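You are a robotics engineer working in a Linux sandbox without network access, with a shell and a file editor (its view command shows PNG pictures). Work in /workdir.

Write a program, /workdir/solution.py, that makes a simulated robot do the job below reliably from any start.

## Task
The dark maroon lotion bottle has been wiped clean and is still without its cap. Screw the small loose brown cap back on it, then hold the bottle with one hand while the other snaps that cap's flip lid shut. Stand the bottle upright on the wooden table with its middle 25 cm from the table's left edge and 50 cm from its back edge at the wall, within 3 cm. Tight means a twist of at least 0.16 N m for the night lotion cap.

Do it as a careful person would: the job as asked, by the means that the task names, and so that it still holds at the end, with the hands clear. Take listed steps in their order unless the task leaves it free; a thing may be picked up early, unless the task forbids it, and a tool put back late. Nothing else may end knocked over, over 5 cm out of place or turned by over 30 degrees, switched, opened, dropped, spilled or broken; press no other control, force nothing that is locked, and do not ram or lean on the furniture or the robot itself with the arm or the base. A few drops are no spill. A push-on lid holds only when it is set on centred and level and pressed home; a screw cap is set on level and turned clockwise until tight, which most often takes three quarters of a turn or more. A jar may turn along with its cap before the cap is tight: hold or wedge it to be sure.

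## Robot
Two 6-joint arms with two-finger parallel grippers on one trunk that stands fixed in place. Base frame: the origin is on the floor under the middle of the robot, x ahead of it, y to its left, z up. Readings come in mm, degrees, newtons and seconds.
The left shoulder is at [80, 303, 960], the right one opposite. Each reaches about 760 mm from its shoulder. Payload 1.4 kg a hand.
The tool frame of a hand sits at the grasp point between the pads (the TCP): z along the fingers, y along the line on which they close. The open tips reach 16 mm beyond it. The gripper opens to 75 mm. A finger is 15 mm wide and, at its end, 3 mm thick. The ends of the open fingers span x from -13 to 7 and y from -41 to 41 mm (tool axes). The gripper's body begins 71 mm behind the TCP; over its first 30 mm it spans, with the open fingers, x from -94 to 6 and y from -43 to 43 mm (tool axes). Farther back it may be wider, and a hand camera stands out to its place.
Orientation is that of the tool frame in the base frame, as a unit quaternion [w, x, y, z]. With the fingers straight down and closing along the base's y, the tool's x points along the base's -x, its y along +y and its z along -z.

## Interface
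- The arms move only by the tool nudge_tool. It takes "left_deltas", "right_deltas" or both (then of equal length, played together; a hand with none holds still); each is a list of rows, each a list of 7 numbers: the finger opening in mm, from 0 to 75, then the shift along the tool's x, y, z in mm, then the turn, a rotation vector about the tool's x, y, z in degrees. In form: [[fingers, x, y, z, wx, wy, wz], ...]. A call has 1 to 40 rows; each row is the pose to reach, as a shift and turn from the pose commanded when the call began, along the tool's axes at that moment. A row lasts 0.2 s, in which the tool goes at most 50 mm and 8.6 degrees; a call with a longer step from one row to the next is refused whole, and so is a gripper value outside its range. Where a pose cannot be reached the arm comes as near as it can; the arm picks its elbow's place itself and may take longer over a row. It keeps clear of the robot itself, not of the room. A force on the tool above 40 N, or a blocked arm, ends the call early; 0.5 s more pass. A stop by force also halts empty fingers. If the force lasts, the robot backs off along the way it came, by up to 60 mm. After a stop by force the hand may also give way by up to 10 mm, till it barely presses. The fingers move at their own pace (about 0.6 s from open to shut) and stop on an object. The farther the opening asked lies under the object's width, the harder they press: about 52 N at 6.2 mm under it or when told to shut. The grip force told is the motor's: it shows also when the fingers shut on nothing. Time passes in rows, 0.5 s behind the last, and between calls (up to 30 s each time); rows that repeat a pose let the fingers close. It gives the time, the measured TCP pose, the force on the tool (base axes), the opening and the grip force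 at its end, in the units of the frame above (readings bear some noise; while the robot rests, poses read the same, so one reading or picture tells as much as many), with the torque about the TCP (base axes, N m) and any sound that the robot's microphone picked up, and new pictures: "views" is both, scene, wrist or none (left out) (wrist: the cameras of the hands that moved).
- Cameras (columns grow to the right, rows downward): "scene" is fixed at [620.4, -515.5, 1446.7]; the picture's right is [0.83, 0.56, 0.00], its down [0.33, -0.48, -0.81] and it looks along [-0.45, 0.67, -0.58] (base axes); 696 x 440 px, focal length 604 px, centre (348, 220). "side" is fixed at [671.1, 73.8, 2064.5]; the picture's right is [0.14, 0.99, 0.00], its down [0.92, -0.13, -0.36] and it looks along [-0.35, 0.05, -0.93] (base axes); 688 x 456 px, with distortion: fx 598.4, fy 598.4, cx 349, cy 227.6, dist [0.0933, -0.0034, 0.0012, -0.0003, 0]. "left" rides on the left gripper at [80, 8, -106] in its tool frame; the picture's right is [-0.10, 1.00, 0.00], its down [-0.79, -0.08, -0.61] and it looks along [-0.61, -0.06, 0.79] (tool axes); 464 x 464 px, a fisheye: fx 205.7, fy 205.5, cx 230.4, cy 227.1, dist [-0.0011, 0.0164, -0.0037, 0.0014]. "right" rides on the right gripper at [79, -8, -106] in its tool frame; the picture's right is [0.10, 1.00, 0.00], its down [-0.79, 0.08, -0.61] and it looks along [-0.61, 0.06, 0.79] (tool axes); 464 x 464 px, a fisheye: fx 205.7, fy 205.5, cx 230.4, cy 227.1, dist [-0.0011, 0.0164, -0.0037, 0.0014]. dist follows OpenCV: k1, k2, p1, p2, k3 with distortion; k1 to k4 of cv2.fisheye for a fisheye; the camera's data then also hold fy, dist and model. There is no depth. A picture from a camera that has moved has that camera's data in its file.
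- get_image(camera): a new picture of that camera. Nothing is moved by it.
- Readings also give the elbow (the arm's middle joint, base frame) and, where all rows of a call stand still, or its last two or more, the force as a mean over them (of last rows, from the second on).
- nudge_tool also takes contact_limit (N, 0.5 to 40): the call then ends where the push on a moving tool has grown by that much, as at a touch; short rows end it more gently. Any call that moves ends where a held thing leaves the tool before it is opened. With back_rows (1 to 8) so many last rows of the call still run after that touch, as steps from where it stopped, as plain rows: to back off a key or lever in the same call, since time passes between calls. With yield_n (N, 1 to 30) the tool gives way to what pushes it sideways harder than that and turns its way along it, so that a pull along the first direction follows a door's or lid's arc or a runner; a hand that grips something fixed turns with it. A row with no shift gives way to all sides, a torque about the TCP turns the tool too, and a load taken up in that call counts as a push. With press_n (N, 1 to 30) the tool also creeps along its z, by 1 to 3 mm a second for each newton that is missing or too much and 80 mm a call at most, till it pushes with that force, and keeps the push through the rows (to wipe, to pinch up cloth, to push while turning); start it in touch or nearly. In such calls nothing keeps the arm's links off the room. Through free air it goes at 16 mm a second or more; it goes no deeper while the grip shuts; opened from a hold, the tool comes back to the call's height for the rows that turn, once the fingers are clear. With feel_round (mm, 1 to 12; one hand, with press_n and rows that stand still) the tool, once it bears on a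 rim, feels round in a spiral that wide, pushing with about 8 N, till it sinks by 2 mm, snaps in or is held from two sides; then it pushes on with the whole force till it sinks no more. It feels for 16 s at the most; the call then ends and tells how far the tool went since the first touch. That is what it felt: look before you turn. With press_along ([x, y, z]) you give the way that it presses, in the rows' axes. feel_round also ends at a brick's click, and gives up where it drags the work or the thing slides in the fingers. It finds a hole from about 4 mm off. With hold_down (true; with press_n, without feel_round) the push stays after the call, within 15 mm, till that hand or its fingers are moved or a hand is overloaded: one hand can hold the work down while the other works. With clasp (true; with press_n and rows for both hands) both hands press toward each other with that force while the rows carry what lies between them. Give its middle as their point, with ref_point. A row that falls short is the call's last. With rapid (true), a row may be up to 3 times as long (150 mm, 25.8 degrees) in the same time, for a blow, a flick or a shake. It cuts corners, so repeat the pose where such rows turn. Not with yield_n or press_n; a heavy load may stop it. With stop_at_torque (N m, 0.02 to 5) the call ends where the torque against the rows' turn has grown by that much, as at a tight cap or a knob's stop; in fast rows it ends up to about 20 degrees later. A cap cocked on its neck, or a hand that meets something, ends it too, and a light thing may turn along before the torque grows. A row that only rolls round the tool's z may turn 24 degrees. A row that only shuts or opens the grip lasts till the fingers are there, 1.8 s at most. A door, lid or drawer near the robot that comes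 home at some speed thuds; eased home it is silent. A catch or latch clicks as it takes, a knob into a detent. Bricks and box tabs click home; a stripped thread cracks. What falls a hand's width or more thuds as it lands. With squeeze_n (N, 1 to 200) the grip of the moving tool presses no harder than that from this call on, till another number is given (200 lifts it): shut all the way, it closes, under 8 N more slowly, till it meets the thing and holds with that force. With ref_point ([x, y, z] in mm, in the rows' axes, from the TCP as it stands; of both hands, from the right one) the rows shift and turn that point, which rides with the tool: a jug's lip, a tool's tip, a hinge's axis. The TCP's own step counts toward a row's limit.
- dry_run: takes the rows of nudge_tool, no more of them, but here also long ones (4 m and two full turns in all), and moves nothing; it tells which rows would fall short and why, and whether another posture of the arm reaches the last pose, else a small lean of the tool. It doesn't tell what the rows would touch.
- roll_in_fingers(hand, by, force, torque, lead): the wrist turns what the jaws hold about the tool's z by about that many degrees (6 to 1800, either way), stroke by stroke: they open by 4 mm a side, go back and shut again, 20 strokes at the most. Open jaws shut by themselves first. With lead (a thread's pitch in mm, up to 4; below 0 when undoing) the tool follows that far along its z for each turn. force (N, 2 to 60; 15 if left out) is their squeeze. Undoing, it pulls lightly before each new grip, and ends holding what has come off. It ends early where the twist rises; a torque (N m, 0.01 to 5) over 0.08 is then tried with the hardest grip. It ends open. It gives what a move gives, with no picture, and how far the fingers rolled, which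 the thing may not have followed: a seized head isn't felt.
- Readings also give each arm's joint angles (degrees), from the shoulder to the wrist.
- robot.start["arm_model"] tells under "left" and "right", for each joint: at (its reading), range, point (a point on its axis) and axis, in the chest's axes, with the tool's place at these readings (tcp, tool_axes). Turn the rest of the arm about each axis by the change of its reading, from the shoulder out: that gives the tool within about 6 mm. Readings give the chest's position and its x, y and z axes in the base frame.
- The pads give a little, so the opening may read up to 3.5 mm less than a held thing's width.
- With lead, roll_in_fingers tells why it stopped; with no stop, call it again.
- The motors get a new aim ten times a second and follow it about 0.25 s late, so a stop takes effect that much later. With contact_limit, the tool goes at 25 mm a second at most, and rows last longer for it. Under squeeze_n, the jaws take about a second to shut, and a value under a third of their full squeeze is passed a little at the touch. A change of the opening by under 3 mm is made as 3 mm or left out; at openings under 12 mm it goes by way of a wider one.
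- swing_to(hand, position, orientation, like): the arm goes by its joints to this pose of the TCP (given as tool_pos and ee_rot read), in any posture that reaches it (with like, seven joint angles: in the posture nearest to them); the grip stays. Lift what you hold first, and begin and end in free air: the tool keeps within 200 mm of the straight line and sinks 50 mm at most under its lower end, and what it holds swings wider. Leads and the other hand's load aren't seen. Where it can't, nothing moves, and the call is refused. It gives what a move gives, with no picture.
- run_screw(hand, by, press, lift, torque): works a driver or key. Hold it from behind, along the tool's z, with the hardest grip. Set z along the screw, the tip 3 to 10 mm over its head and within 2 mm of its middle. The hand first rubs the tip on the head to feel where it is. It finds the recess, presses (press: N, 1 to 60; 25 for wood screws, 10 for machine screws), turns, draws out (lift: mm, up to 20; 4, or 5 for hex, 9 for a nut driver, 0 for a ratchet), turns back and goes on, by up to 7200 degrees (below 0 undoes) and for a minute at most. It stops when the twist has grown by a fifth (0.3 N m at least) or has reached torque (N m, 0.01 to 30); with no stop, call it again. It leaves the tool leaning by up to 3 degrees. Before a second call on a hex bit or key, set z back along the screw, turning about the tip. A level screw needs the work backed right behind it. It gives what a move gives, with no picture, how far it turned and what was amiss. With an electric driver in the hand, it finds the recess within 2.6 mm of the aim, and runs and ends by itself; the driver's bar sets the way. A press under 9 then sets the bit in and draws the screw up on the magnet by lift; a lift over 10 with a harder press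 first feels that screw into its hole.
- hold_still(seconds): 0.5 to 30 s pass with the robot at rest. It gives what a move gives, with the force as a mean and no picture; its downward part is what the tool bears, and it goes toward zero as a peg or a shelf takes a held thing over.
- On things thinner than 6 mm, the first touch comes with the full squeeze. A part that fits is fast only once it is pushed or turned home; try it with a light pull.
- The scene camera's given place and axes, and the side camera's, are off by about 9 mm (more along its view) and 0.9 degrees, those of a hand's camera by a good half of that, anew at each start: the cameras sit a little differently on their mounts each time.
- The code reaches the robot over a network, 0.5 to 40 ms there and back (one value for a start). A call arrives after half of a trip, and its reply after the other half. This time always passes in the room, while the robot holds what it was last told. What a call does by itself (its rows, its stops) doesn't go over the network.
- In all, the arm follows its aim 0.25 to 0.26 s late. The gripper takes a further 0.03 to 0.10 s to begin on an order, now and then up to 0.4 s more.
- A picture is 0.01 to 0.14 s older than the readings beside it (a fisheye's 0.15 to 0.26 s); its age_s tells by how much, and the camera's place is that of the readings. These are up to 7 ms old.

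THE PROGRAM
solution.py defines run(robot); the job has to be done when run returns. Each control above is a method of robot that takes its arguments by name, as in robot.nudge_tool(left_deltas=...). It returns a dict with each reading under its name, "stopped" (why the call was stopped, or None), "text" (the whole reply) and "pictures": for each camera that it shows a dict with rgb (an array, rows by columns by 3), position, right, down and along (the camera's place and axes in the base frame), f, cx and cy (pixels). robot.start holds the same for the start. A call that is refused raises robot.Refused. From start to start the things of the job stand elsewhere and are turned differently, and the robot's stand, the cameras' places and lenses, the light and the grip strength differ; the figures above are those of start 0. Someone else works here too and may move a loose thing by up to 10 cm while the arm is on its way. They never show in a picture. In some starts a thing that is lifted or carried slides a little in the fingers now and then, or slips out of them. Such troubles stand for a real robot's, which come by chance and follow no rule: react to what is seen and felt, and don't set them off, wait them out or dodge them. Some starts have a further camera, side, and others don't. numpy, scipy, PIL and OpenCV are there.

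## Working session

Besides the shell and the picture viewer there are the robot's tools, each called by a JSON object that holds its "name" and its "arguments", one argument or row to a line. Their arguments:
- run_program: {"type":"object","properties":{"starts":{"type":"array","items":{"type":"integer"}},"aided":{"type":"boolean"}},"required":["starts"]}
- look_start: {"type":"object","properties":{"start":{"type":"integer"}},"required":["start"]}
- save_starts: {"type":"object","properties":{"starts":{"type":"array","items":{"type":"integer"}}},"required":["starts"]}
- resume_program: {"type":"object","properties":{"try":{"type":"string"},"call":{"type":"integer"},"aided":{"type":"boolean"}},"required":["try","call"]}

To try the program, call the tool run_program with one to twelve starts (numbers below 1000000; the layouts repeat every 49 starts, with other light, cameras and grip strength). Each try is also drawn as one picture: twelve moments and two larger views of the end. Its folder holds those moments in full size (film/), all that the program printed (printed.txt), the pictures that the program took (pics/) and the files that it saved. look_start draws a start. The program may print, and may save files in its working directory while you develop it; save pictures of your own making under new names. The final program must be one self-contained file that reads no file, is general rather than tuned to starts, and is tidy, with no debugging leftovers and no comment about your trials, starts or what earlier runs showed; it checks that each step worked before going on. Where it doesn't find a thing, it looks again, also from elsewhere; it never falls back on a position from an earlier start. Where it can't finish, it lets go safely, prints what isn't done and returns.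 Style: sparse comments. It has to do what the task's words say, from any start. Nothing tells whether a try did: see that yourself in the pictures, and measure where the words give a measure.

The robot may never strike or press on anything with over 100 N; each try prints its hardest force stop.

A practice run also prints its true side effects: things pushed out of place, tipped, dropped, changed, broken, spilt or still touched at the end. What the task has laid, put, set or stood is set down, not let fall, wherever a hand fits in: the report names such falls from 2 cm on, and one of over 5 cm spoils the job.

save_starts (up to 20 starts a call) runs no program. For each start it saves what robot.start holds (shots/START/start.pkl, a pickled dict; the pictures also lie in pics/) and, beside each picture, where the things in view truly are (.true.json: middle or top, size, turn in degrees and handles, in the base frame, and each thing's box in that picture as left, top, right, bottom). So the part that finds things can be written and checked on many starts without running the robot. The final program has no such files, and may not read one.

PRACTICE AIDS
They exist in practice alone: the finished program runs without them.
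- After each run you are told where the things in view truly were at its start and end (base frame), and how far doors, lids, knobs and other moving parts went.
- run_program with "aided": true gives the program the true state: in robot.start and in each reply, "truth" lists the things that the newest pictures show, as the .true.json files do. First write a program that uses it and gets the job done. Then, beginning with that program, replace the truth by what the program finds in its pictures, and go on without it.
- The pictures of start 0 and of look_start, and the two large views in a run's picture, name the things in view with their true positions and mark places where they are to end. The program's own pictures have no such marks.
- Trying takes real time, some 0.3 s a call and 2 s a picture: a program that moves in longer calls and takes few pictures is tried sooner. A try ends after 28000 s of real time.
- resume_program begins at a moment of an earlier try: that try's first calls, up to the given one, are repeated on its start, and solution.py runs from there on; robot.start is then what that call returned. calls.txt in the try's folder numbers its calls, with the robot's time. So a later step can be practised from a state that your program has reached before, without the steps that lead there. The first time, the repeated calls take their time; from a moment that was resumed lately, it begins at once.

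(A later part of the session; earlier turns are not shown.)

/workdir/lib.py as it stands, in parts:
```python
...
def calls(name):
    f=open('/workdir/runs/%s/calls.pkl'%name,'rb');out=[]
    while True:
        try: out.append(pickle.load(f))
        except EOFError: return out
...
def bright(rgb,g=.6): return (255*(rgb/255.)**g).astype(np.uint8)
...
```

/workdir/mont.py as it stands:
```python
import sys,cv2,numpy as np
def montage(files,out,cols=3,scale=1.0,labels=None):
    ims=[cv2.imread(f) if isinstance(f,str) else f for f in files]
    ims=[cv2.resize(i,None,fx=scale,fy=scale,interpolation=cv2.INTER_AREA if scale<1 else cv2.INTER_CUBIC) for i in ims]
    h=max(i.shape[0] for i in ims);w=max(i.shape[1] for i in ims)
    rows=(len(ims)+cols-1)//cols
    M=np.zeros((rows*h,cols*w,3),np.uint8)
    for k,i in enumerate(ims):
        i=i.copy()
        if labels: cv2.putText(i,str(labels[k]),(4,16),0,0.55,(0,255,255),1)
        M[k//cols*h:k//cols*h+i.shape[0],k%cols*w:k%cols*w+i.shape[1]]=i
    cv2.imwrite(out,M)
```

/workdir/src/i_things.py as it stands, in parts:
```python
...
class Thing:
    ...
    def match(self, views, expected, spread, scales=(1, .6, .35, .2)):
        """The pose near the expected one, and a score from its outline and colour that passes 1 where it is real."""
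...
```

```bash
cd /workdir; grep -nE "stroke|sight cap|regrip" runs/022_start107/log.txt | cut -c1-40; python3 - <<'E'
from lib import *
import re
def pic(run,n):
    C=calls(run); r=C[n][2]; return bright(list(r['pictures'].values())[0]['rgb'],.6)[70:330,110:350,::-1].copy()
ims=[]
for run in '022_start108','022_start142':
    ns=[int(re.match(r'\[(\d+)',l).group(1)) for l in open('runs/%s/log.txt'%run) if 'sight cap' in l]
    print(ns);ims+=[pic(run,n) for n in ns[2:5]]
montage(ims,'v/a.png',6,1.1)
E
grep -E "neck|sight cap" runs/022_start108/log.txt | cut -c1-150
```

```text
52:[133 176] stroke None turn 52 h -6.81
55:[158 198] stroke None turn 182 h -6.7
56:[161 202] regrip
57:[164 208]    sight cap 1.40 (403.8 10
58:[167 212]    sight cap 1.60 (402.2 10
59:[197 240] stroke 74 turn 256 h -11.09
60:[200 244] regrip
61:[203 246]    sight cap 1.44 (400.8 10
62:[206 249]    sight cap 1.66 (402.6 10
63:[209 252] stroke 4 turn 260 h -13.97 
66:[215 258]    sight cap 1.52 (403.8 10
[173, 176, 219, 225, 228, 239]
[199, 202, 243, 249, 252, 262]
[114 152]    neck 1.35 (391.7 100.0 750.0 y-19 t0.0) T(401 103 750 y-18 t0) cap (392.6 101.0 902.6 y55 t0.2) T(401 105 902 y57 t1)
[119 156]    neck 1.26 (392.5 99.4 749.9 y-18 t0.0) T(401 103 750 y-18 t0) cap (391.0 101.2 882.1 y55 t0.4) T(399 106 881 y56 t1)
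[123 160]    neck 1.30 (392.6 99.5 749.8 y-18 t0.0) T(401 103 750 y-18 t0) cap (393.6 98.5 883.7 y55 t0.3) T(402 104 883 y56 t0)
[127 163]    neck 1.29 (392.6 99.5 749.8 y-17 t0.0) T(401 103 750 y-18 t0) cap (391.1 99.7 883.0 y55 t0.1) T(399 105 882 y56 t1)
[131 166]    neck 1.31 (393.0 99.7 749.7 y-17 t0.0) T(400 104 750 y-18 t0) cap (392.9 98.9 885.1 y55 t0.1) T(401 104 884 y56 t0)
[173 211]    sight cap 1.48 (390.7 99.9 874.5 y-119 t0.0) T(399 105 873 y-125 t1)
[176 214]    sight cap 1.60 (389.5 98.6 875.6 y-119 t0.0) T(399 105 873 y-125 t1)
[219 259]    sight cap 0.04 (382.7 94.1 871.9 y174 t0.0) T(387 113 872 y57 t5)
[225 271]    sight cap 0.42 (387.3 109.3 871.7 y-176 t0.0) T(389 112 871 y57 t5)
[228 275]    sight cap 1.82 (390.8 108.7 871.1 y180 t0.0) T(389 112 871 y56 t5)
[239 285]    sight cap 1.54 (392.8 104.1 870.6 y176 t0.0) T(393 108 871 y56 t3)
```

View /workdir/v/a.png

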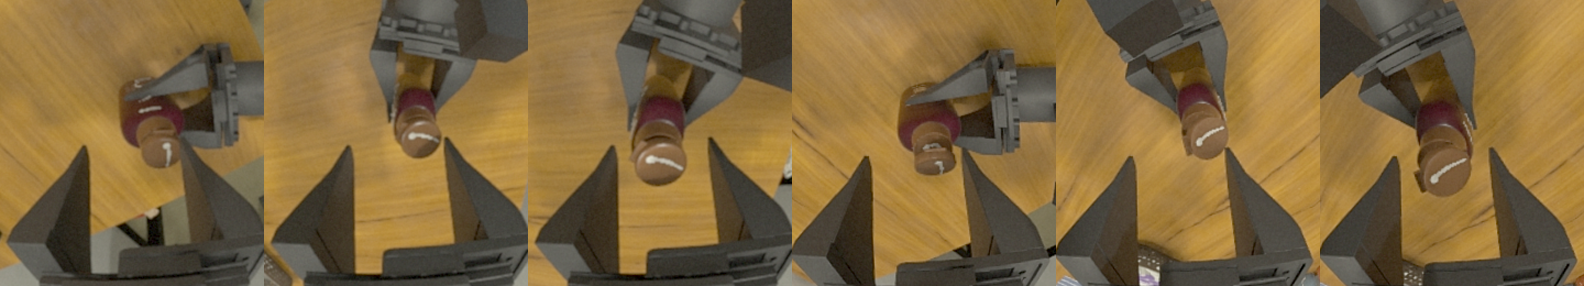

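```bash
cd /workdir && wc -l src/*.py && cat src/m_job.py src/z_run.py
```

```text
  108 src/a_geom.py
  208 src/b_arm.py
   98 src/c_rig.py
  102 src/d_view.py
   80 src/dev.py
  125 src/e_map.py
  124 src/g_fit.py
  117 src/h_eyes.py
  102 src/i_things.py
   97 src/j_room.py
  131 src/k_plan.py
  232 src/l_hands.py
  326 src/m_job.py
   13 src/z_run.py
 1863 total


# ---------------------------------------------------------------- the job

SEAT_AZIMUTH, LAST_AZIMUTH = 55, -125
SUNK, RISING, TIGHT = -3.5, .14, .45
REGRIP_RISE = 3
LID_SWEEP = [(46, 36), (0, 35), (-6, 27)]


class Job(Hands):
    """The right hand holds the bottle from the side, and the left works on it from above."""

    def __init__(self, robot):
        super().__init__(robot)
        self.work = self.holder = None
        self.cap_on, self.turn, self.twists, self.friction = False, 0, [], .06

    def choose_work_place(self):
        """The bottle's pose that leaves both arms most room, and the space that the holding arm takes there."""
        def room_to_move(pose):
            hold = pose @ HOLD_GRASPS[0].pose
            aims = [(self.left, upright(pose[:3, 3] + 160 * UP, azimuth) @ SCREW_GRASP.pose) for azimuth in (-55, -15)]
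            aims += [(self.right, hold), (self.right, raised(hold, HOLD_GRASPS[0].hover))]
            postures = [arm.solve(aim) for arm, aim in aims]
            if any(q is None for q in postures):
                return -99
            body = self.right.balls(postures[2], 75)
            return min(*[arm.slack(q) for (arm, _), q in zip(aims, postures)],
                       (self.room.gaps(body[:, :3]) - body[:, 3]).min() - 10, self.room.margin(pose[:3, 3]) - 40)

        self.work = max((upright((x, y, TABLE), yaw) for x in range(375, 420, 10) for y in range(40, 101, 10)
                         for yaw in (-28, -24, -20, -16)), key=room_to_move)
        hold = self.right.solve(self.work @ HOLD_GRASPS[0].pose)
        if hold is None:
            raise Failure('there is no place where both hands can work')
        self.holder = np.vstack([self.right.bulk(hold, 45), BOTTLE.balls(self.work)])

    def way_to_neck(self, start, held):
        """Poses of the left hand from the cap's place up to beside the neck."""
        beside = upright(self.work[:3, 3] + (NECK_TOP + 25) * UP + 100 * heading(60), SEAT_AZIMUTH)
        turn = wrap(SEAT_AZIMUTH - azimuth_of(start[:3, 0]) - 90) + 90
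        halfway = upright((start[:3, 3] + beside[:3, 3]) / 2, SEAT_AZIMUTH - turn / 2)
        return [pose @ held for pose in (raised(start, 15), raised(start, 60), raised(halfway, 50), beside)]

    def handy(self, pose):
        """Whether the left hand can take the cap from here while the right holds the bottle."""
        return (np.linalg.norm(pose[:3, 3] - self.work[:3, 3]) > 110
                and self.planner.can_stand(self.left, SCREW_GRASP, pose, self.holder)
                and self.planner.free(CAP.balls(pose) + (0, 0, 0, 10), self.holder)
                and self.planner.path(self.left, through(self.way_to_neck(pose, SCREW_GRASP.pose), 30, 12), 35, self.holder))

    def spots(self, thing, points, turns, cost):
        """Places on bare wood, clear of the other thing."""
        others = [other.place for other in self.things if other is not thing and other.pose is not None]
        points = [point for point in np.insert(np.array(points, float), 2, TABLE, axis=1)
                  if self.room.margin(point) > 45 and all(np.linalg.norm(point - other) > 95 for other in others)]
        return [Place(upright(point, thing.yaw + turn), cost + 3 * k + abs(turn) / 10)
                for k, point in enumerate(points) for turn in turns]

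    def move_either(self, thing, grasps, places):
        return self.planner.leniently(self.move, thing, [self.left, self.right], grasps, places)

    def nearer(self, thing):
        """Places from which both hands can take the thing, for when it cannot go to its end at once."""
        points = [(400, 0), (400, 70), (400, -70), (340, 0), (470, 30), (470, -60), (470, 140), (330, 110), (340, -110)]
        turn = wrap(-thing.yaw, thing.symmetry)
        places = self.spots(thing, points, [0, turn / 2, turn], 100)
        return [Place(pose, cost + abs(wrap(azimuth_of(pose[:3, 0]), thing.symmetry)) / 4) for pose, cost in places]

    def ready_cap(self):
        for _ in range(4):
            if self.handy(self.cap.pose):
                return
            self.withdraw(self.right)
            points = [(450, 230), (430, 260), (470, 200), (470, 260), (400, 280), (490, 170), (440, 300), (400, 240)]
            places = self.spots(self.cap, points, wrap(np.arange(-90, 61, 30) - self.cap.yaw), 0)
            places = [place for place in places if self.handy(place.pose)] + self.nearer(self.cap)
            if not (self.move_either(self.cap, CAP_GRASPS, places) or self.move_bottle_off()):
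                break
        raise Failure('the cap cannot be taken where it stands')

    def move_bottle_off(self):
        points = [self.bottle.place[:2] + 110 * heading(azimuth)[:2] for azimuth in range(0, 360, 45)]
        points.sort(key=lambda point: np.linalg.norm(point - (430, -30)) - np.linalg.norm(point - self.cap.place[:2]))
        return self.move_either(self.bottle, BOTTLE_GRASPS, self.spots(self.bottle, points, (0, 30, -30), 0))

    def holding(self):
        """Whether the right hand has the bottle standing at the work place, at the height that the left one clears."""
        return (self.holds(self.right) and any(self.loads[self.right].grasp is grasp for grasp in HOLD_GRASPS)
                and np.linalg.norm(self.bottle.place - self.work[:3, 3]) < 15
                and abs(self.right.pose()[2, 3] - TABLE - HOLD_GRASPS[0].pose[2, 3]) < 5)

    def hold_bottle(self):
        ends = [Place(self.work @ upright((0, 0, 0), turn), 0) for turn in (0, 180)]
        for _ in range(6):
            if self.holding():
                return
            if self.right in self.loads:
                self.let_go(self.right)
            step = difference(self.bottle.pose, self.work)
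            if np.linalg.norm(step[:2]) < 10 and abs(wrap(step[5], 180)) < 5:
                self.take(self.right, self.bottle, HOLD_GRASPS[int(abs(step[5]) > 90)])
            elif not self.move(self.bottle, [self.right], HOLD_GRASPS, ends, keep=True):
                self.park(self.right)
                if not self.move_either(self.bottle, BOTTLE_GRASPS + NECK_GRASPS, ends + self.nearer(self.bottle)):
                    break
        raise Failure('the bottle cannot be taken where it stands')

    def cap_pose(self):
        return self.left.pose() @ inverse(self.loads[self.left].held)

    def over_neck(self, height, azimuth=SEAT_AZIMUTH):
        """The left hand's pose that has the cap level, with its foot this far above the neck's rim."""
        return upright(self.bottle.place + (NECK_TOP + height) * UP, azimuth) @ self.loads[self.left].held

    def cap_height(self):
        return self.cap_pose()[2, 3] - self.bottle.place[2] - NECK_TOP

    def sight_neck(self):
        """Find the bottle as the left hand sees it past the cap."""
        view = self.look(self.left)
        view.hide(CAP.at(self.cap_pose()))
        pose, score = self.bottle.match([view], self.bottle.pose, [3, 3, .3, .2, .2, 1.5])
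        if score < .8:
            raise Failure('the neck of the bottle is not in sight')
        self.bottle.pose = upright(carry(pose, NECK_TOP * UP) - NECK_TOP * UP, azimuth_of(pose[:3, 0]))

    def centre_cap(self):
        """Bring the cap just above the neck; returns the aim that has it there."""
        left = self.left
        self.inspect(left)
        self.rig.line(left, self.over_neck(24), pace=20)
        self.sight_neck()
        self.inspect(left)
        aim = self.over_neck(4)
        for tries_left in range(4, -1, -1):
            self.rig.line(left, aim, pace=6)
            self.sight_neck()
            miss = difference(self.over_neck(4), left.pose())
            if np.linalg.norm(miss[:2]) < .8 or not tries_left:
                return aim
            aim = displaced(aim, miss)
            self.rig.line(left, raised(aim, 12), pace=12)

    def seat_cap(self):
        """Set the cap on the neck and start it on the thread."""
        left = self.left
        self.take(left, self.cap, SCREW_GRASP)
        self.rig.line(left, *self.way_to_neck(self.cap.pose, self.loads[left].held), pace=20)
        self.look(left)
        for _ in range(3):
            self.rig.line(left, raised(self.centre_cap(), -16), pace=3)
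            self.turn, self.twists = 0, []
            jammed = self.stroke(12, SEAT_AZIMUTH - 50)
            self.inspect(left)
            if self.cap_height() < SUNK and not jammed:
                self.friction = np.median(self.twists)
                self.things.remove(self.cap)
                self.cap_on, self.bottle.solid, self.bottle.colour = True, CAPPED_BOTTLE, maroon_or_brown
                return
            self.rig.line(left, self.over_neck(self.cap_height() - 2), pace=10)
            self.rig.line(left, self.over_neck(24), pace=6)
        raise Failure('the cap does not go on the neck')

    def twist(self):
        """The torque against the turning, beyond the wrist's friction."""
        return abs(self.left.torque[2]) - self.friction

    def stroke(self, press, end=LAST_AZIMUTH):
        """Turn the hand clockwise to this azimuth; returns the angle at which the cap held against it, if it did."""
        start = azimuth_of(self.cap_pose()[:3, 0])
        span = wrap(azimuth_of(self.left.pose()[:3, 1]) - 90 - end - 90) + 90
        angle, strain, depth = 0, 0, self.cap_height()
        while angle < span:
            step = 2 if self.twist() > RISING or angle < 4 else 6
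            angle, self.turn, depth = angle + step, self.turn + step, min(depth, self.cap_height())
            q = self.left.solve(self.over_neck(depth - press, start - angle), -3)
            if q is None:
                break
            self.rig.follow(self.left, [q])
            self.twists.append(abs(self.left.torque[2]))
            strain += step * (self.twist() > .7 * TIGHT)
            if self.twist() > TIGHT or strain > 8:
                return angle
        return None

    def release_cap(self):
        left = self.left
        self.cap.pose = upright([*self.bottle.place[:2], self.cap_pose()[2, 3]], azimuth_of(self.cap_pose()[:3, 0]))
        del self.loads[left]
        self.rig.line(left, left.pose())
        self.rig.jaws(left, 60)
        self.rig.line(left, raised(left.pose(), 34), pace=12)

    def sight_cap(self):
        view = self.look(self.left)
        view.free = view.unmasked
        pose, score = self.cap.match([view], self.cap.pose, [2, 2, .5, 0, 0, 2.5])
        if score < .8:
            place = self.bottle.place + (CAP_SEAT + 1) * UP
            pose, score = max((self.cap.match([view], upright(place, yaw), [4, 4, 1, 0, 0, 15]) for yaw in range(0, 360, 30)),
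                              key=lambda found: found[1])
        if score < .8:
            raise Failure('the cap is not seen on the neck')
        self.cap.pose = pose

    def above_cap(self, azimuth):
        """Bring the left hand over the cap, turned as near to the azimuth as the lid allows; returns that grasp."""
        left = self.left
        grasp = cap_grasp(180 * (abs(wrap(self.cap.yaw - azimuth)) > 90), 90)
        grasp = grasp._replace(pose=raised(grasp.pose, REGRIP_RISE))
        above = raised(self.cap.pose @ grasp.pose, 33)
        if np.linalg.norm(left.pose()[:3, 3] - above[:3, 3]) > 20:
            self.go(left, above, 60, checked=False)
        else:
            now, wanted = [wrap(azimuth_of(pose[:3, 1]) - 55) for pose in (left.pose(), above)]
            angles = np.linspace(now - wanted, 0, 2 + int(abs(now - wanted) / 7))
            self.rig.line(left, *[turned(above, self.cap.place, angle * UP) for angle in angles[1:]])
        self.sight_cap()
        if np.abs(difference(self.cap.pose @ grasp.pose, above)[3:]).max() > 20:
            raise Failure('the cap has turned')
        return grasp

    def regrip(self):
        left = self.left
        grasp = self.above_cap(SEAT_AZIMUTH - 70)
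        self.come_down(left, self.cap.pose @ grasp.pose, 0, 8)
        self.sight_cap()
        if abs(self.rig.jaws(left, 0) - CAP_WIDTH) > 4.5:
            raise Failure('the fingers did not close well on the cap')
        self.loads[left] = Load(self.cap, grasp.pose, grasp, None)
        self.bottle.pose = upright([*self.cap.place[:2], self.bottle.place[2]], self.bottle.yaw)

    def screw_cap(self):
        if not self.cap_on:
            self.ready_cap()
        self.hold_bottle()
        if not self.cap_on:
            self.seat_cap()
        for _ in range(7):
            if self.left not in self.loads:
                self.regrip()
            fresh = self.loads[self.left].origin is None
            held_at = self.stroke(10 if self.turn < 170 else 4)
            self.release_cap()
            if fresh and held_at and held_at < 20:
                return
        raise Failure('the cap does not come tight')

    def shut_lid(self):
        """Tip the lid over with the shut fingers, and press on it till it clicks."""
        left = self.left
        self.hold_bottle()
        toward = self.above_cap((SEAT_AZIMUTH + LAST_AZIMUTH) / 2).pose[0, 0] < 0
        hinge = self.cap.pose[:3, 0]

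        def tip(radius, height):
            return hand_pose(self.cap.place + (radius + 1.5 * (1 if toward else -1)) * hinge + (height + 16) * UP,
                             self.cap.yaw + (0 if toward else 180), 90)

        self.rig.line(left, tip(*LID_SWEEP[0]), pace=10)
        self.rig.jaws(left, 0)
        clicks = self.rig.clicks
        self.rig.line(left, *[tip(*point) for point in LID_SWEEP], pace=5)
        for height in range(15, -12, -5):
            if self.rig.clicks > clicks:
                break
            self.rig.line(left, tip(LID_SWEEP[-1][0], height), pace=5)
        self.rig.line(left, tip(LID_SWEEP[-1][0], 45), pace=10)
        if self.rig.clicks == clicks:
            raise Failure('the lid did not snap shut')

    def carry_to_goal(self):
        self.park(self.left)
        for _ in range(4):
            if self.right in self.loads:
                self.let_go(self.right)
                self.park(self.right)
            if np.linalg.norm(self.bottle.place - self.goal) < 10:
                return
            ends = [Place(upright(self.goal, self.bottle.yaw + turn), abs(turn) / 5) for turn in range(-120, 121, 15)]
            if not self.move_either(self.bottle, BOTTLE_GRASPS, ends + self.nearer(self.bottle)):
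                break
        raise Failure('the bottle cannot be brought to its place')

    def put_cap_back(self):
        left = self.left
        _, held, _, origin = self.loads[left]
        self.rig.line(left, self.over_neck(24), pace=6)
        self.rig.line(left, *self.way_to_neck(origin, held)[::-1], pace=20)

    def clear_hands(self, keep_hold):
        left = self.left
        with suppress(Failure):
            if self.holds(left) and self.loads[left].thing is self.cap:
                if self.cap_on:
                    self.release_cap()
                elif np.linalg.norm(self.cap_pose()[:2, 3] - self.bottle.place[:2]) < 60:
                    self.put_cap_back()
        for arm in left, self.right:
            if not (arm is self.right and keep_hold and self.holding()):
                with suppress(Failure):
                    self.withdraw(arm)

    def recover(self):
        """Get back to a known state: the hands out of the way, and each thing found."""
        self.clear_hands(keep_hold=True)
        for thing in self.things if self.planner else []:
            if thing.pose is None:
                try:
                    self.find(thing)
                except Failure:
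                    self.withdraw(self.right)
                    self.find(thing)

    def attempt(self, step):
        for tries in range(6):
            try:
                if tries:
                    self.recover()
                step()
                return True
            except Failure as trouble:
                print('Trouble:', trouble)
        return False


def run(robot):
    job = Job(robot)
    steps = [(job.survey, 'finding the bottle, its cap and the edges of the table'),
             (job.choose_work_place, 'finding a place to work'),
             (job.screw_cap, 'screwing the cap on'),
             (job.shut_lid, 'snapping the lid shut'),
             (job.carry_to_goal, 'standing the bottle in its place')]
    while steps and job.attempt(steps[0][0]):
        steps.pop(0)
    job.clear_hands(keep_hold=False)
    print('Not done: ' + '; '.join(name for _, name in steps) if steps else 'Done.')
```

```bash
cd /workdir && cat src/a_geom.py src/b_arm.py src/c_rig.py
```

```text
"""Screw the loose cap on the maroon lotion bottle, snap its lid shut and stand the bottle in its place.

Lengths are in mm, angles in degrees, poses are 4x4 matrices.
"""
from collections import namedtuple
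from contextlib import suppress
from copy import copy
from functools import lru_cache

import cv2
import numpy as np
from scipy import fft, linalg, ndimage, spatial
from scipy.spatial.transform import Rotation

RAD = np.pi / 180
UP = np.array([0., 0., 1.])
HANDS = ('left', 'right')


def unit(v):
    v = np.asarray(v, float)
    return v / np.linalg.norm(v, axis=-1, keepdims=True)


def wrap(angle, period=360):
    return (angle + period / 2) % period - period / 2


def heading(azimuth):
    return np.array([np.cos(azimuth * RAD), np.sin(azimuth * RAD), 0.])


def azimuth_of(v):
    return np.arctan2(v[1], v[0]) / RAD


def rotation(vector):
    return cv2.Rodrigues(np.asarray(vector, float) * RAD)[0]


def rotation_vector(matrix):
    return Rotation.from_matrix(matrix[:3, :3]).as_rotvec() / RAD


def frame(position=(0, 0, 0), axes=np.eye(3)):
    pose = np.eye(4)
    pose[:3, :3], pose[:3, 3] = axes, position
    return pose


def frame_from_axes(position, axes):
    u, _, v = np.linalg.svd(np.array(axes, float).T)
    return frame(position, u @ v)


def inverse(pose):
    return frame(-pose[:3, :3].T @ pose[:3, 3], pose[:3, :3].T)


def carry(pose, points):
    return np.asarray(points, float) @ pose[:3, :3].T + pose[:3, 3]


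def displaced(pose, step):
    return frame(pose[:3, 3] + step[:3], rotation(step[3:]) @ pose[:3, :3])


def difference(to, start):
    return np.r_[to[:3, 3] - start[:3, 3], rotation_vector(to[:3, :3] @ start[:3, :3].T)]


def shifted(pose, shift):
    return frame(pose[:3, 3] + shift, pose[:3, :3])


def raised(pose, height):
    return shifted(pose, height * UP)


def turned(pose, point, vector):
    return frame(point, rotation(vector)) @ shifted(pose, -np.asarray(point))


def upright(position, azimuth):
    return frame(position, rotation(azimuth * UP))


def hand_pose(position, azimuth, pitch, camera_up=False):
    """The fingers point along the azimuth, pitch below level, and close on a level line."""
    z = heading(azimuth) * np.cos(pitch * RAD) - UP * np.sin(pitch * RAD)
    y = heading(azimuth + (-90 if camera_up else 90))
    return frame(position, np.column_stack([np.cross(y, z), y, z]))


def between(start, end, count):
    step = difference(end, start)
    return [displaced(start, step * k / count) for k in range(1, count + 1)]


def through(poses, pace=20, turn=6):
    """Poses at short steps along straight lines from each pose to the next."""
    steps = [difference(end, start) for start, end in zip(poses, poses[1:])]
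    return [pose for start, end, step in zip(poses, poses[1:], steps)
            for pose in between(start, end, int(max(np.linalg.norm(step[:3]) / pace, np.linalg.norm(step[3:]) / turn)) + 1)]


class Failure(Exception):
    """A step did not work; the message tells what is wrong."""


# ---------------------------------------------------------------- arms

JOINTS = [0, 1, 3, 4, 5, 6]
FRICTION_LAG = np.array([.25, .75, .45, .3, .25, .35])
SAG = np.array([0, 1.1, 1.3, 5, 5, 5]) / 1000
# Spread of the six joints' angles, of the camera's mount and of the arm's stand (shifts, then turns).
CONSTANT_ERROR = np.r_[[1.2, 1.8, 1.8, 2.5, 1.5, 1.5], [1.5, 1.5, 2, .4, .4, .4], [5, 5, 3, .2, .2, .5]]
SMOOTH_ERROR = np.r_[[.15, .3, .3, .4, .3, .3], [.7] * 3, [.1] * 3, [0] * 6]
CHANCE_ERROR = np.r_[[.15, .07, .07, .12, .15, .25], [.3] * 3, [.05] * 3, [0] * 6]


def box(xs, ys, zs):
    return np.array([(x, y, z) for x in xs for y in ys for z in zs], float)


def tube(start, end, radius, count=12):
    start, end = np.array(start, float), np.array(end, float)
    across = np.linalg.svd((end - start)[None])[2][1:]
    angles = np.arange(count) * 2 * np.pi / count
    ring = radius * np.column_stack([np.cos(angles), np.sin(angles)]) @ across
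    return np.vstack([start + ring, end + ring])


def gripper_parts(opening):
    """Convex pieces of a hand in its tool frame: the fingers' ends and roots, racks, body, motor, camera."""
    end = np.array([(7, 0, 16), (7, 3, 16), (-4, 0, 16), (-4, 3, 16),
                    (6, 0, -17), (6, 12, -17), (-36, 0, -17), (-36, 4, -17)])
    root = np.vstack([end[4:], [(6, 27, -45), (6, 27, -62), (6, 0, -71), (-88, 0, -71), (-88, 6, -71)]])
    fingers = [(part + (0, opening / 2, 0)) * (1, side, 1) for part in (end, root) for side in (-1, 1)]
    rack = box((-30, 7), (-52, 52), (-76, -61))
    return fingers + [rack, box((-94, 6), (-43, 43), (-101, -71)), tube((-44, 0, -101), (-44, 0, -200), 33),
                      box((62, 102), (-26, 26), (-128, -90))]


def filled(parts, pitch):
    """Points throughout convex pieces: their corners, and others about this far apart."""
    shares = np.linspace(0, 1, 7)[:, None, None, None]
    points = np.vstack([(part[:, None] * shares + part * (1 - shares)).reshape(-1, 3) for part in parts])
    return np.vstack([*parts, points[np.unique(np.round(points / pitch), axis=0, return_index=True)[1]]])


def balls(centres, radius):
    return np.column_stack([centres, np.full(len(centres), radius)])


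@lru_cache(None)
def hand_points(opening):
    parts = gripper_parts(opening)
    return filled(parts[:-2] + parts[-1:], 22)


STAND = np.array([(-160., -425., 800.), (165., 425., 862.)])
STAND_FRONT = [box((90, STAND[1, 0] + 5), (y, y + 72), STAND[:, 2]) for y in range(-430, 420, 72)]


class Arm:
    """Kinematics of one arm, and a regression of where its hand truly is against its readings."""

    def __init__(self, name, model, chest):
        self.name = name
        self.at = np.array(model['at'])[JOINTS]
        self.range = np.array(model['range'])[JOINTS]
        self.points = np.array(model['point'])[JOINTS] + chest
        self.axes = unit(np.array(model['axis'])[JOINTS])
        self.tool = frame_from_axes(np.array(model['tcp']) + chest, model['tool_axes'])
        p, a, z = self.points, self.axes, self.tool[:3, 2]
        wrist = p[5] + a[5] * ((p[4] - p[5]) @ a[5])
        self.wrist = carry(inverse(self.tool), wrist)
        self.base = np.r_[p[0, :2], p[1, 2]]
        self.links = np.linalg.norm([p[1] - self.base, p[2] - p[1], p[3] - p[2], wrist - p[3]], axis=1)
        normal = heading(azimuth_of(wrist - self.base) + 90)
        self.signs = np.sign([a[0, 2], *(a[1:4] @ normal), np.cross(a[4], z) @ normal, a[5] @ z])
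        self.zero = self.at - self.signs * self.plain_angles(self.tool)
        self.samples, self.weights = [], None
        self.mount = self.command = self.read = self.q = self.grip = self.force = self.torque = None
        self.opening, self.in_step = 75., False

    def forward(self, q):
        """The tool's pose as it is read, and a point and the axis of each joint."""
        pose, points, axes = np.eye(4), [], []
        for point, axis, angle in zip(self.points, self.axes, q - self.at):
            points.append(carry(pose, point))
            axes.append(pose[:3, :3] @ axis)
            turn = rotation(axis * angle)
            pose = pose @ frame(point - turn @ point, turn)
        return pose @ self.tool, np.array(points), np.array(axes)

    def plain_angles(self, pose):
        offset, upper, lower, drop = self.links
        wrist = carry(pose, self.wrist) - self.base
        bearing = np.arctan2(wrist[1], wrist[0])
        c, s, (x, y, z) = np.cos(bearing), np.sin(bearing), pose[:3, :3].T
        dip, lean = np.arctan2(z[2], z[0] * c + z[1] * s), z[1] * c - z[0] * s
        r = np.hypot(wrist[0], wrist[1]) - offset - drop * np.cos(dip)
        h = wrist[2] - drop * np.sin(dip)
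        bend = (upper ** 2 + r * r + h * h - lower ** 2) / (2 * upper * np.hypot(r, h))
        if abs(bend) > 1:
            return None
        first = np.arctan2(h, r) + np.arccos(bend)
        second = np.arctan2(h - upper * np.sin(first), r - upper * np.cos(first))
        roll = np.arctan2(x[1] * c - x[0] * s, y[1] * c - y[0] * s)
        return np.array([bearing, -first, first - second, second - dip, np.arcsin(lean), roll]) / RAD

    def joints(self, pose):
        angles = self.plain_angles(pose)
        if angles is None:
            return None
        middle = self.range.mean(1)
        return middle + wrap(self.signs * angles + self.zero - middle)

    def slack(self, q):
        """Degrees left to the nearest joint's end; the elbow ends where it is nearly straight."""
        return min((q - self.range[:, 0]).min(), (self.range[:, 1] - q).min(), (q[2] - self.zero[2] - 14) / 2)

    def sources(self, q):
        """The camera's pose as it is read, and how each source of error moves it."""
        pose, points, axes = self.forward(q)
        camera, tool = pose @ self.mount, pose[:3, :3].T
        pivots = np.vstack([points, [camera[:3, 3]] * 3, [self.base] * 3])
        turns = np.vstack([axes, tool, np.eye(3)])
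        turns = np.hstack([np.cross(turns, camera[:3, 3] - pivots) * RAD, turns])
        shifts = np.hstack([np.vstack([tool, np.eye(3)]), np.zeros((6, 3))])
        return camera, np.vstack([turns[:6], shifts[:3], turns[6:9], shifts[3:], turns[9:]]).T

    @staticmethod
    def covariance(a, b):
        """Between the camera's errors at two lists of (joint angles, sources, ...)."""
        gap = np.array([s[0] for s in a])[:, None] - np.array([s[0] for s in b])
        near = np.exp(-((gap / [25, 25, 25, 25, 25, 60]) ** 2).sum(-1) / 2)[..., None]
        variance = CONSTANT_ERROR ** 2 + near * SMOOTH_ERROR ** 2
        variance = variance + (np.abs(gap).max(-1, keepdims=True) < 1e-9) * CHANCE_ERROR ** 2
        left = np.array([s[1] for s in a])[:, None] * variance[:, :, None]
        full = left @ np.array([s[1].T for s in b])
        return full.transpose(0, 2, 1, 3).reshape(6 * len(a), 6 * len(b))

    def gram(self):
        return self.covariance(self.samples, self.samples) + linalg.block_diag(*[s[3] for s in self.samples])

    def learn(self, q, camera, doubt):
        """Take in where the hand's camera was found at these joint angles."""
        read, sources = self.sources(q)
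        self.samples.append((q, sources, difference(camera, read), doubt))
        self.weights = np.linalg.solve(self.gram(), np.concatenate([s[2] for s in self.samples]))

    def camera(self, q):
        read, sources = self.sources(q)
        if not self.samples:
            return read
        return displaced(read, self.covariance([(q, sources)], self.samples) @ self.weights)

    def doubt(self, q):
        here = [(q, self.sources(q)[1])]
        doubt = self.covariance(here, here)
        if self.samples:
            shared = self.covariance(here, self.samples)
            doubt = doubt - shared @ np.linalg.solve(self.gram(), shared.T)
        return doubt

    def pose(self, q=None):
        """Where the fingers truly are."""
        return self.camera(self.q if q is None else q) @ inverse(self.mount)

    def solve(self, target, margin=1):
        """Joint angles that truly bring the fingers to the target, or None."""
        q, aim = self.joints(target), target
        for _ in range(3):
            if q is None:
                return None
            aim = target @ inverse(self.pose(q)) @ aim
            q = self.joints(aim)
        return q if q is not None and self.slack(q) >= margin else None

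    def parts(self, q, opening):
        """Convex pieces of the hand, then of the arm, in the room."""
        pose, (_, shoulder, elbow, knuckle, _, _) = self.pose(q), self.forward(q)[1]
        wrist = carry(pose, self.wrist)
        past = unit(wrist - knuckle) * 35
        links = [tube(knuckle - past, wrist + past, 55), tube(elbow, knuckle, 50), tube(shoulder, elbow, 50)]
        return [carry(pose, part) for part in gripper_parts(opening)] + links

    def balls(self, q, opening, girth=44):
        """The hand and the arm as centres and radii."""
        pose, (_, shoulder, elbow, knuckle, _, _) = self.pose(q), self.forward(q)[1]
        motor, wrist = carry(pose, [(-44, 0, -110), self.wrist])
        links = np.vstack([np.linspace(wrist, knuckle, 3), np.linspace(knuckle, elbow, 7), np.linspace(elbow, shoulder, 5)])
        return np.vstack([balls(carry(pose, hand_points(5 * round(opening / 5))), 0),
                          balls(np.linspace(motor, wrist, 3), 33), balls(links, girth)])

    def bulk(self, q, opening):
        """The space that the other arm has to keep out of."""
        return self.balls(q, opening, 65) + (0, 0, 0, 5)

    def sag(self, q):
        """How far the joints give under the bottle's weight."""
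        pose, points, axes = self.forward(q)
        return -SAG * np.cross(axes, pose[:3, 3] - points)[:, 2]

    def lowest(self, q):
        return carry(self.pose(q), hand_points(75))[:, 2].min()

    def lifted(self, q, height):
        """These joint angles with the shoulder raised till the whole hand is above the height."""
        q = q.copy()
        while self.lowest(q) < height and q[1] > self.range[1, 0] + 2:
            q[1] -= 1
        return q


# ---------------------------------------------------------------- moving

ROW_SHIFT, ROW_TURN, ROWS = 40, 7.5, 40
TRAVEL_HEIGHT = 935


class Rig:
    """Sends motions to the robot and keeps the arms' state up to date."""

    def __init__(self, robot):
        self.robot = robot
        start = robot.start
        self.arms = {hand: Arm(hand, start['arm_model'][hand], np.array(start['chest position'])) for hand in HANDS}
        self.left, self.right = self.arms['left'], self.arms['right']
        self.reply, self.clicks = None, 0
        self.take(start)
        for hand, arm in self.arms.items():
            picture = start['pictures'].get(hand) or robot.get_image(camera=hand)['pictures'][hand]
            arm.command = arm.read
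            arm.mount = inverse(arm.read) @ camera_pose(picture)

    def take(self, reply):
        self.reply = reply
        for hand, arm in self.arms.items():
            w, x, y, z = reply[hand + '_ee_rot']
            arm.read = frame(reply[hand + '_tool_pos'], Rotation.from_quat([x, y, z, w]).as_matrix())
            arm.q = np.array(reply[hand + '_joint angles'])[JOINTS]
            fine = arm.joints(arm.read)
            if fine is not None and np.abs(fine - arm.q).max() < .5:
                arm.q = fine
            arm.grip = reply[hand + '_grip_width']
            arm.force = np.array(reply[hand + '_ft_force'])
            arm.torque = np.array(reply[hand + '_ft_torque'])
        return reply

    def call(self, control, **arguments):
        try:
            return self.take(getattr(self.robot, control)(**arguments))
        except self.robot.Refused as refusal:
            raise Failure('%s was refused: %s' % (control, refusal)) from None

    def other(self, arm):
        return self.right if arm is self.left else self.left

    def play(self, arm, poses, opening=None, **options):
        """Run through poses given as readings."""
        if opening is not None:
            arm.opening = float(opening)
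        dense = through([arm.command, *poses], 48, 8.4)
        for first in range(0, len(dense), ROWS):
            part = dense[first:first + ROWS]
            steps = [inverse(arm.command) @ pose for pose in part]
            rows = [[arm.opening, *step[:3, 3].tolist(), *rotation_vector(step).tolist()] for step in steps]
            reply = self.call('nudge_tool', **{arm.name + '_deltas': rows}, **options)
            arm.command = part[-1]
            self.clicks += 'heard: click' in reply['text']
            if reply['stopped'] or 'out of reach' in reply['text']:
                arm.command, arm.in_step = arm.read, False
                raise Failure('the %s arm was stopped: %s' % (arm.name, reply['stopped'] or 'out of reach'))

    def swing(self, arm, q):
        pose = arm.forward(q)[0]
        x, y, z, w = Rotation.from_matrix(pose[:3, :3]).as_quat().tolist()
        reply = self.call('swing_to', hand=arm.name, position=pose[:3, 3].tolist(), orientation=[w, x, y, z],
                          like=np.insert(q, 2, 0).tolist())
        arm.command, arm.in_step = (arm.read, False) if reply['stopped'] else (pose, True)

    def follow(self, arm, path, laden=False, **options):
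        """Run through joint angles, each joint led by what its friction holds it back."""
        poses, last, lead = [], arm.q, np.zeros(6)
        for q in path:
            lead = np.where(np.abs(q - last) > .03, np.sign(q - last), lead)
            poses.append(arm.forward(q + lead * FRICTION_LAG - laden * arm.sag(q))[0])
            last = q
        self.play(arm, poses + poses[-1:], **options)

    def line(self, arm, *targets, pace=ROW_SHIFT, turn=ROW_TURN, **options):
        path = [arm.solve(pose, -3) for pose in through([arm.pose(), *targets], pace, turn)]
        if any(q is None for q in path):
            raise Failure('the %s hand cannot reach its aim' % arm.name)
        self.follow(arm, path, **options)

    def settle(self):
        self.call('hold_still', seconds=.5)

    def jaws(self, arm, opening, **options):
        self.play(arm, [arm.command] * 3, opening, **options)
        return arm.grip

    def route(self, arm, goal, height=TRAVEL_HEIGHT):
        """Joint angles that go up, across above everything on the table, and down to the goal."""
        step = difference(arm.pose(goal), arm.pose())
        if np.linalg.norm(step[:3]) < 20 and np.linalg.norm(step[3:]) < 10:
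            return [goal]
        count = int(max(np.linalg.norm(step[:3]) / ROW_SHIFT, np.abs(goal - arm.q).max() / ROW_TURN)) + 3
        return [arm.lifted(q, height) for q in np.linspace(arm.q, goal, count)] + [goal]
```

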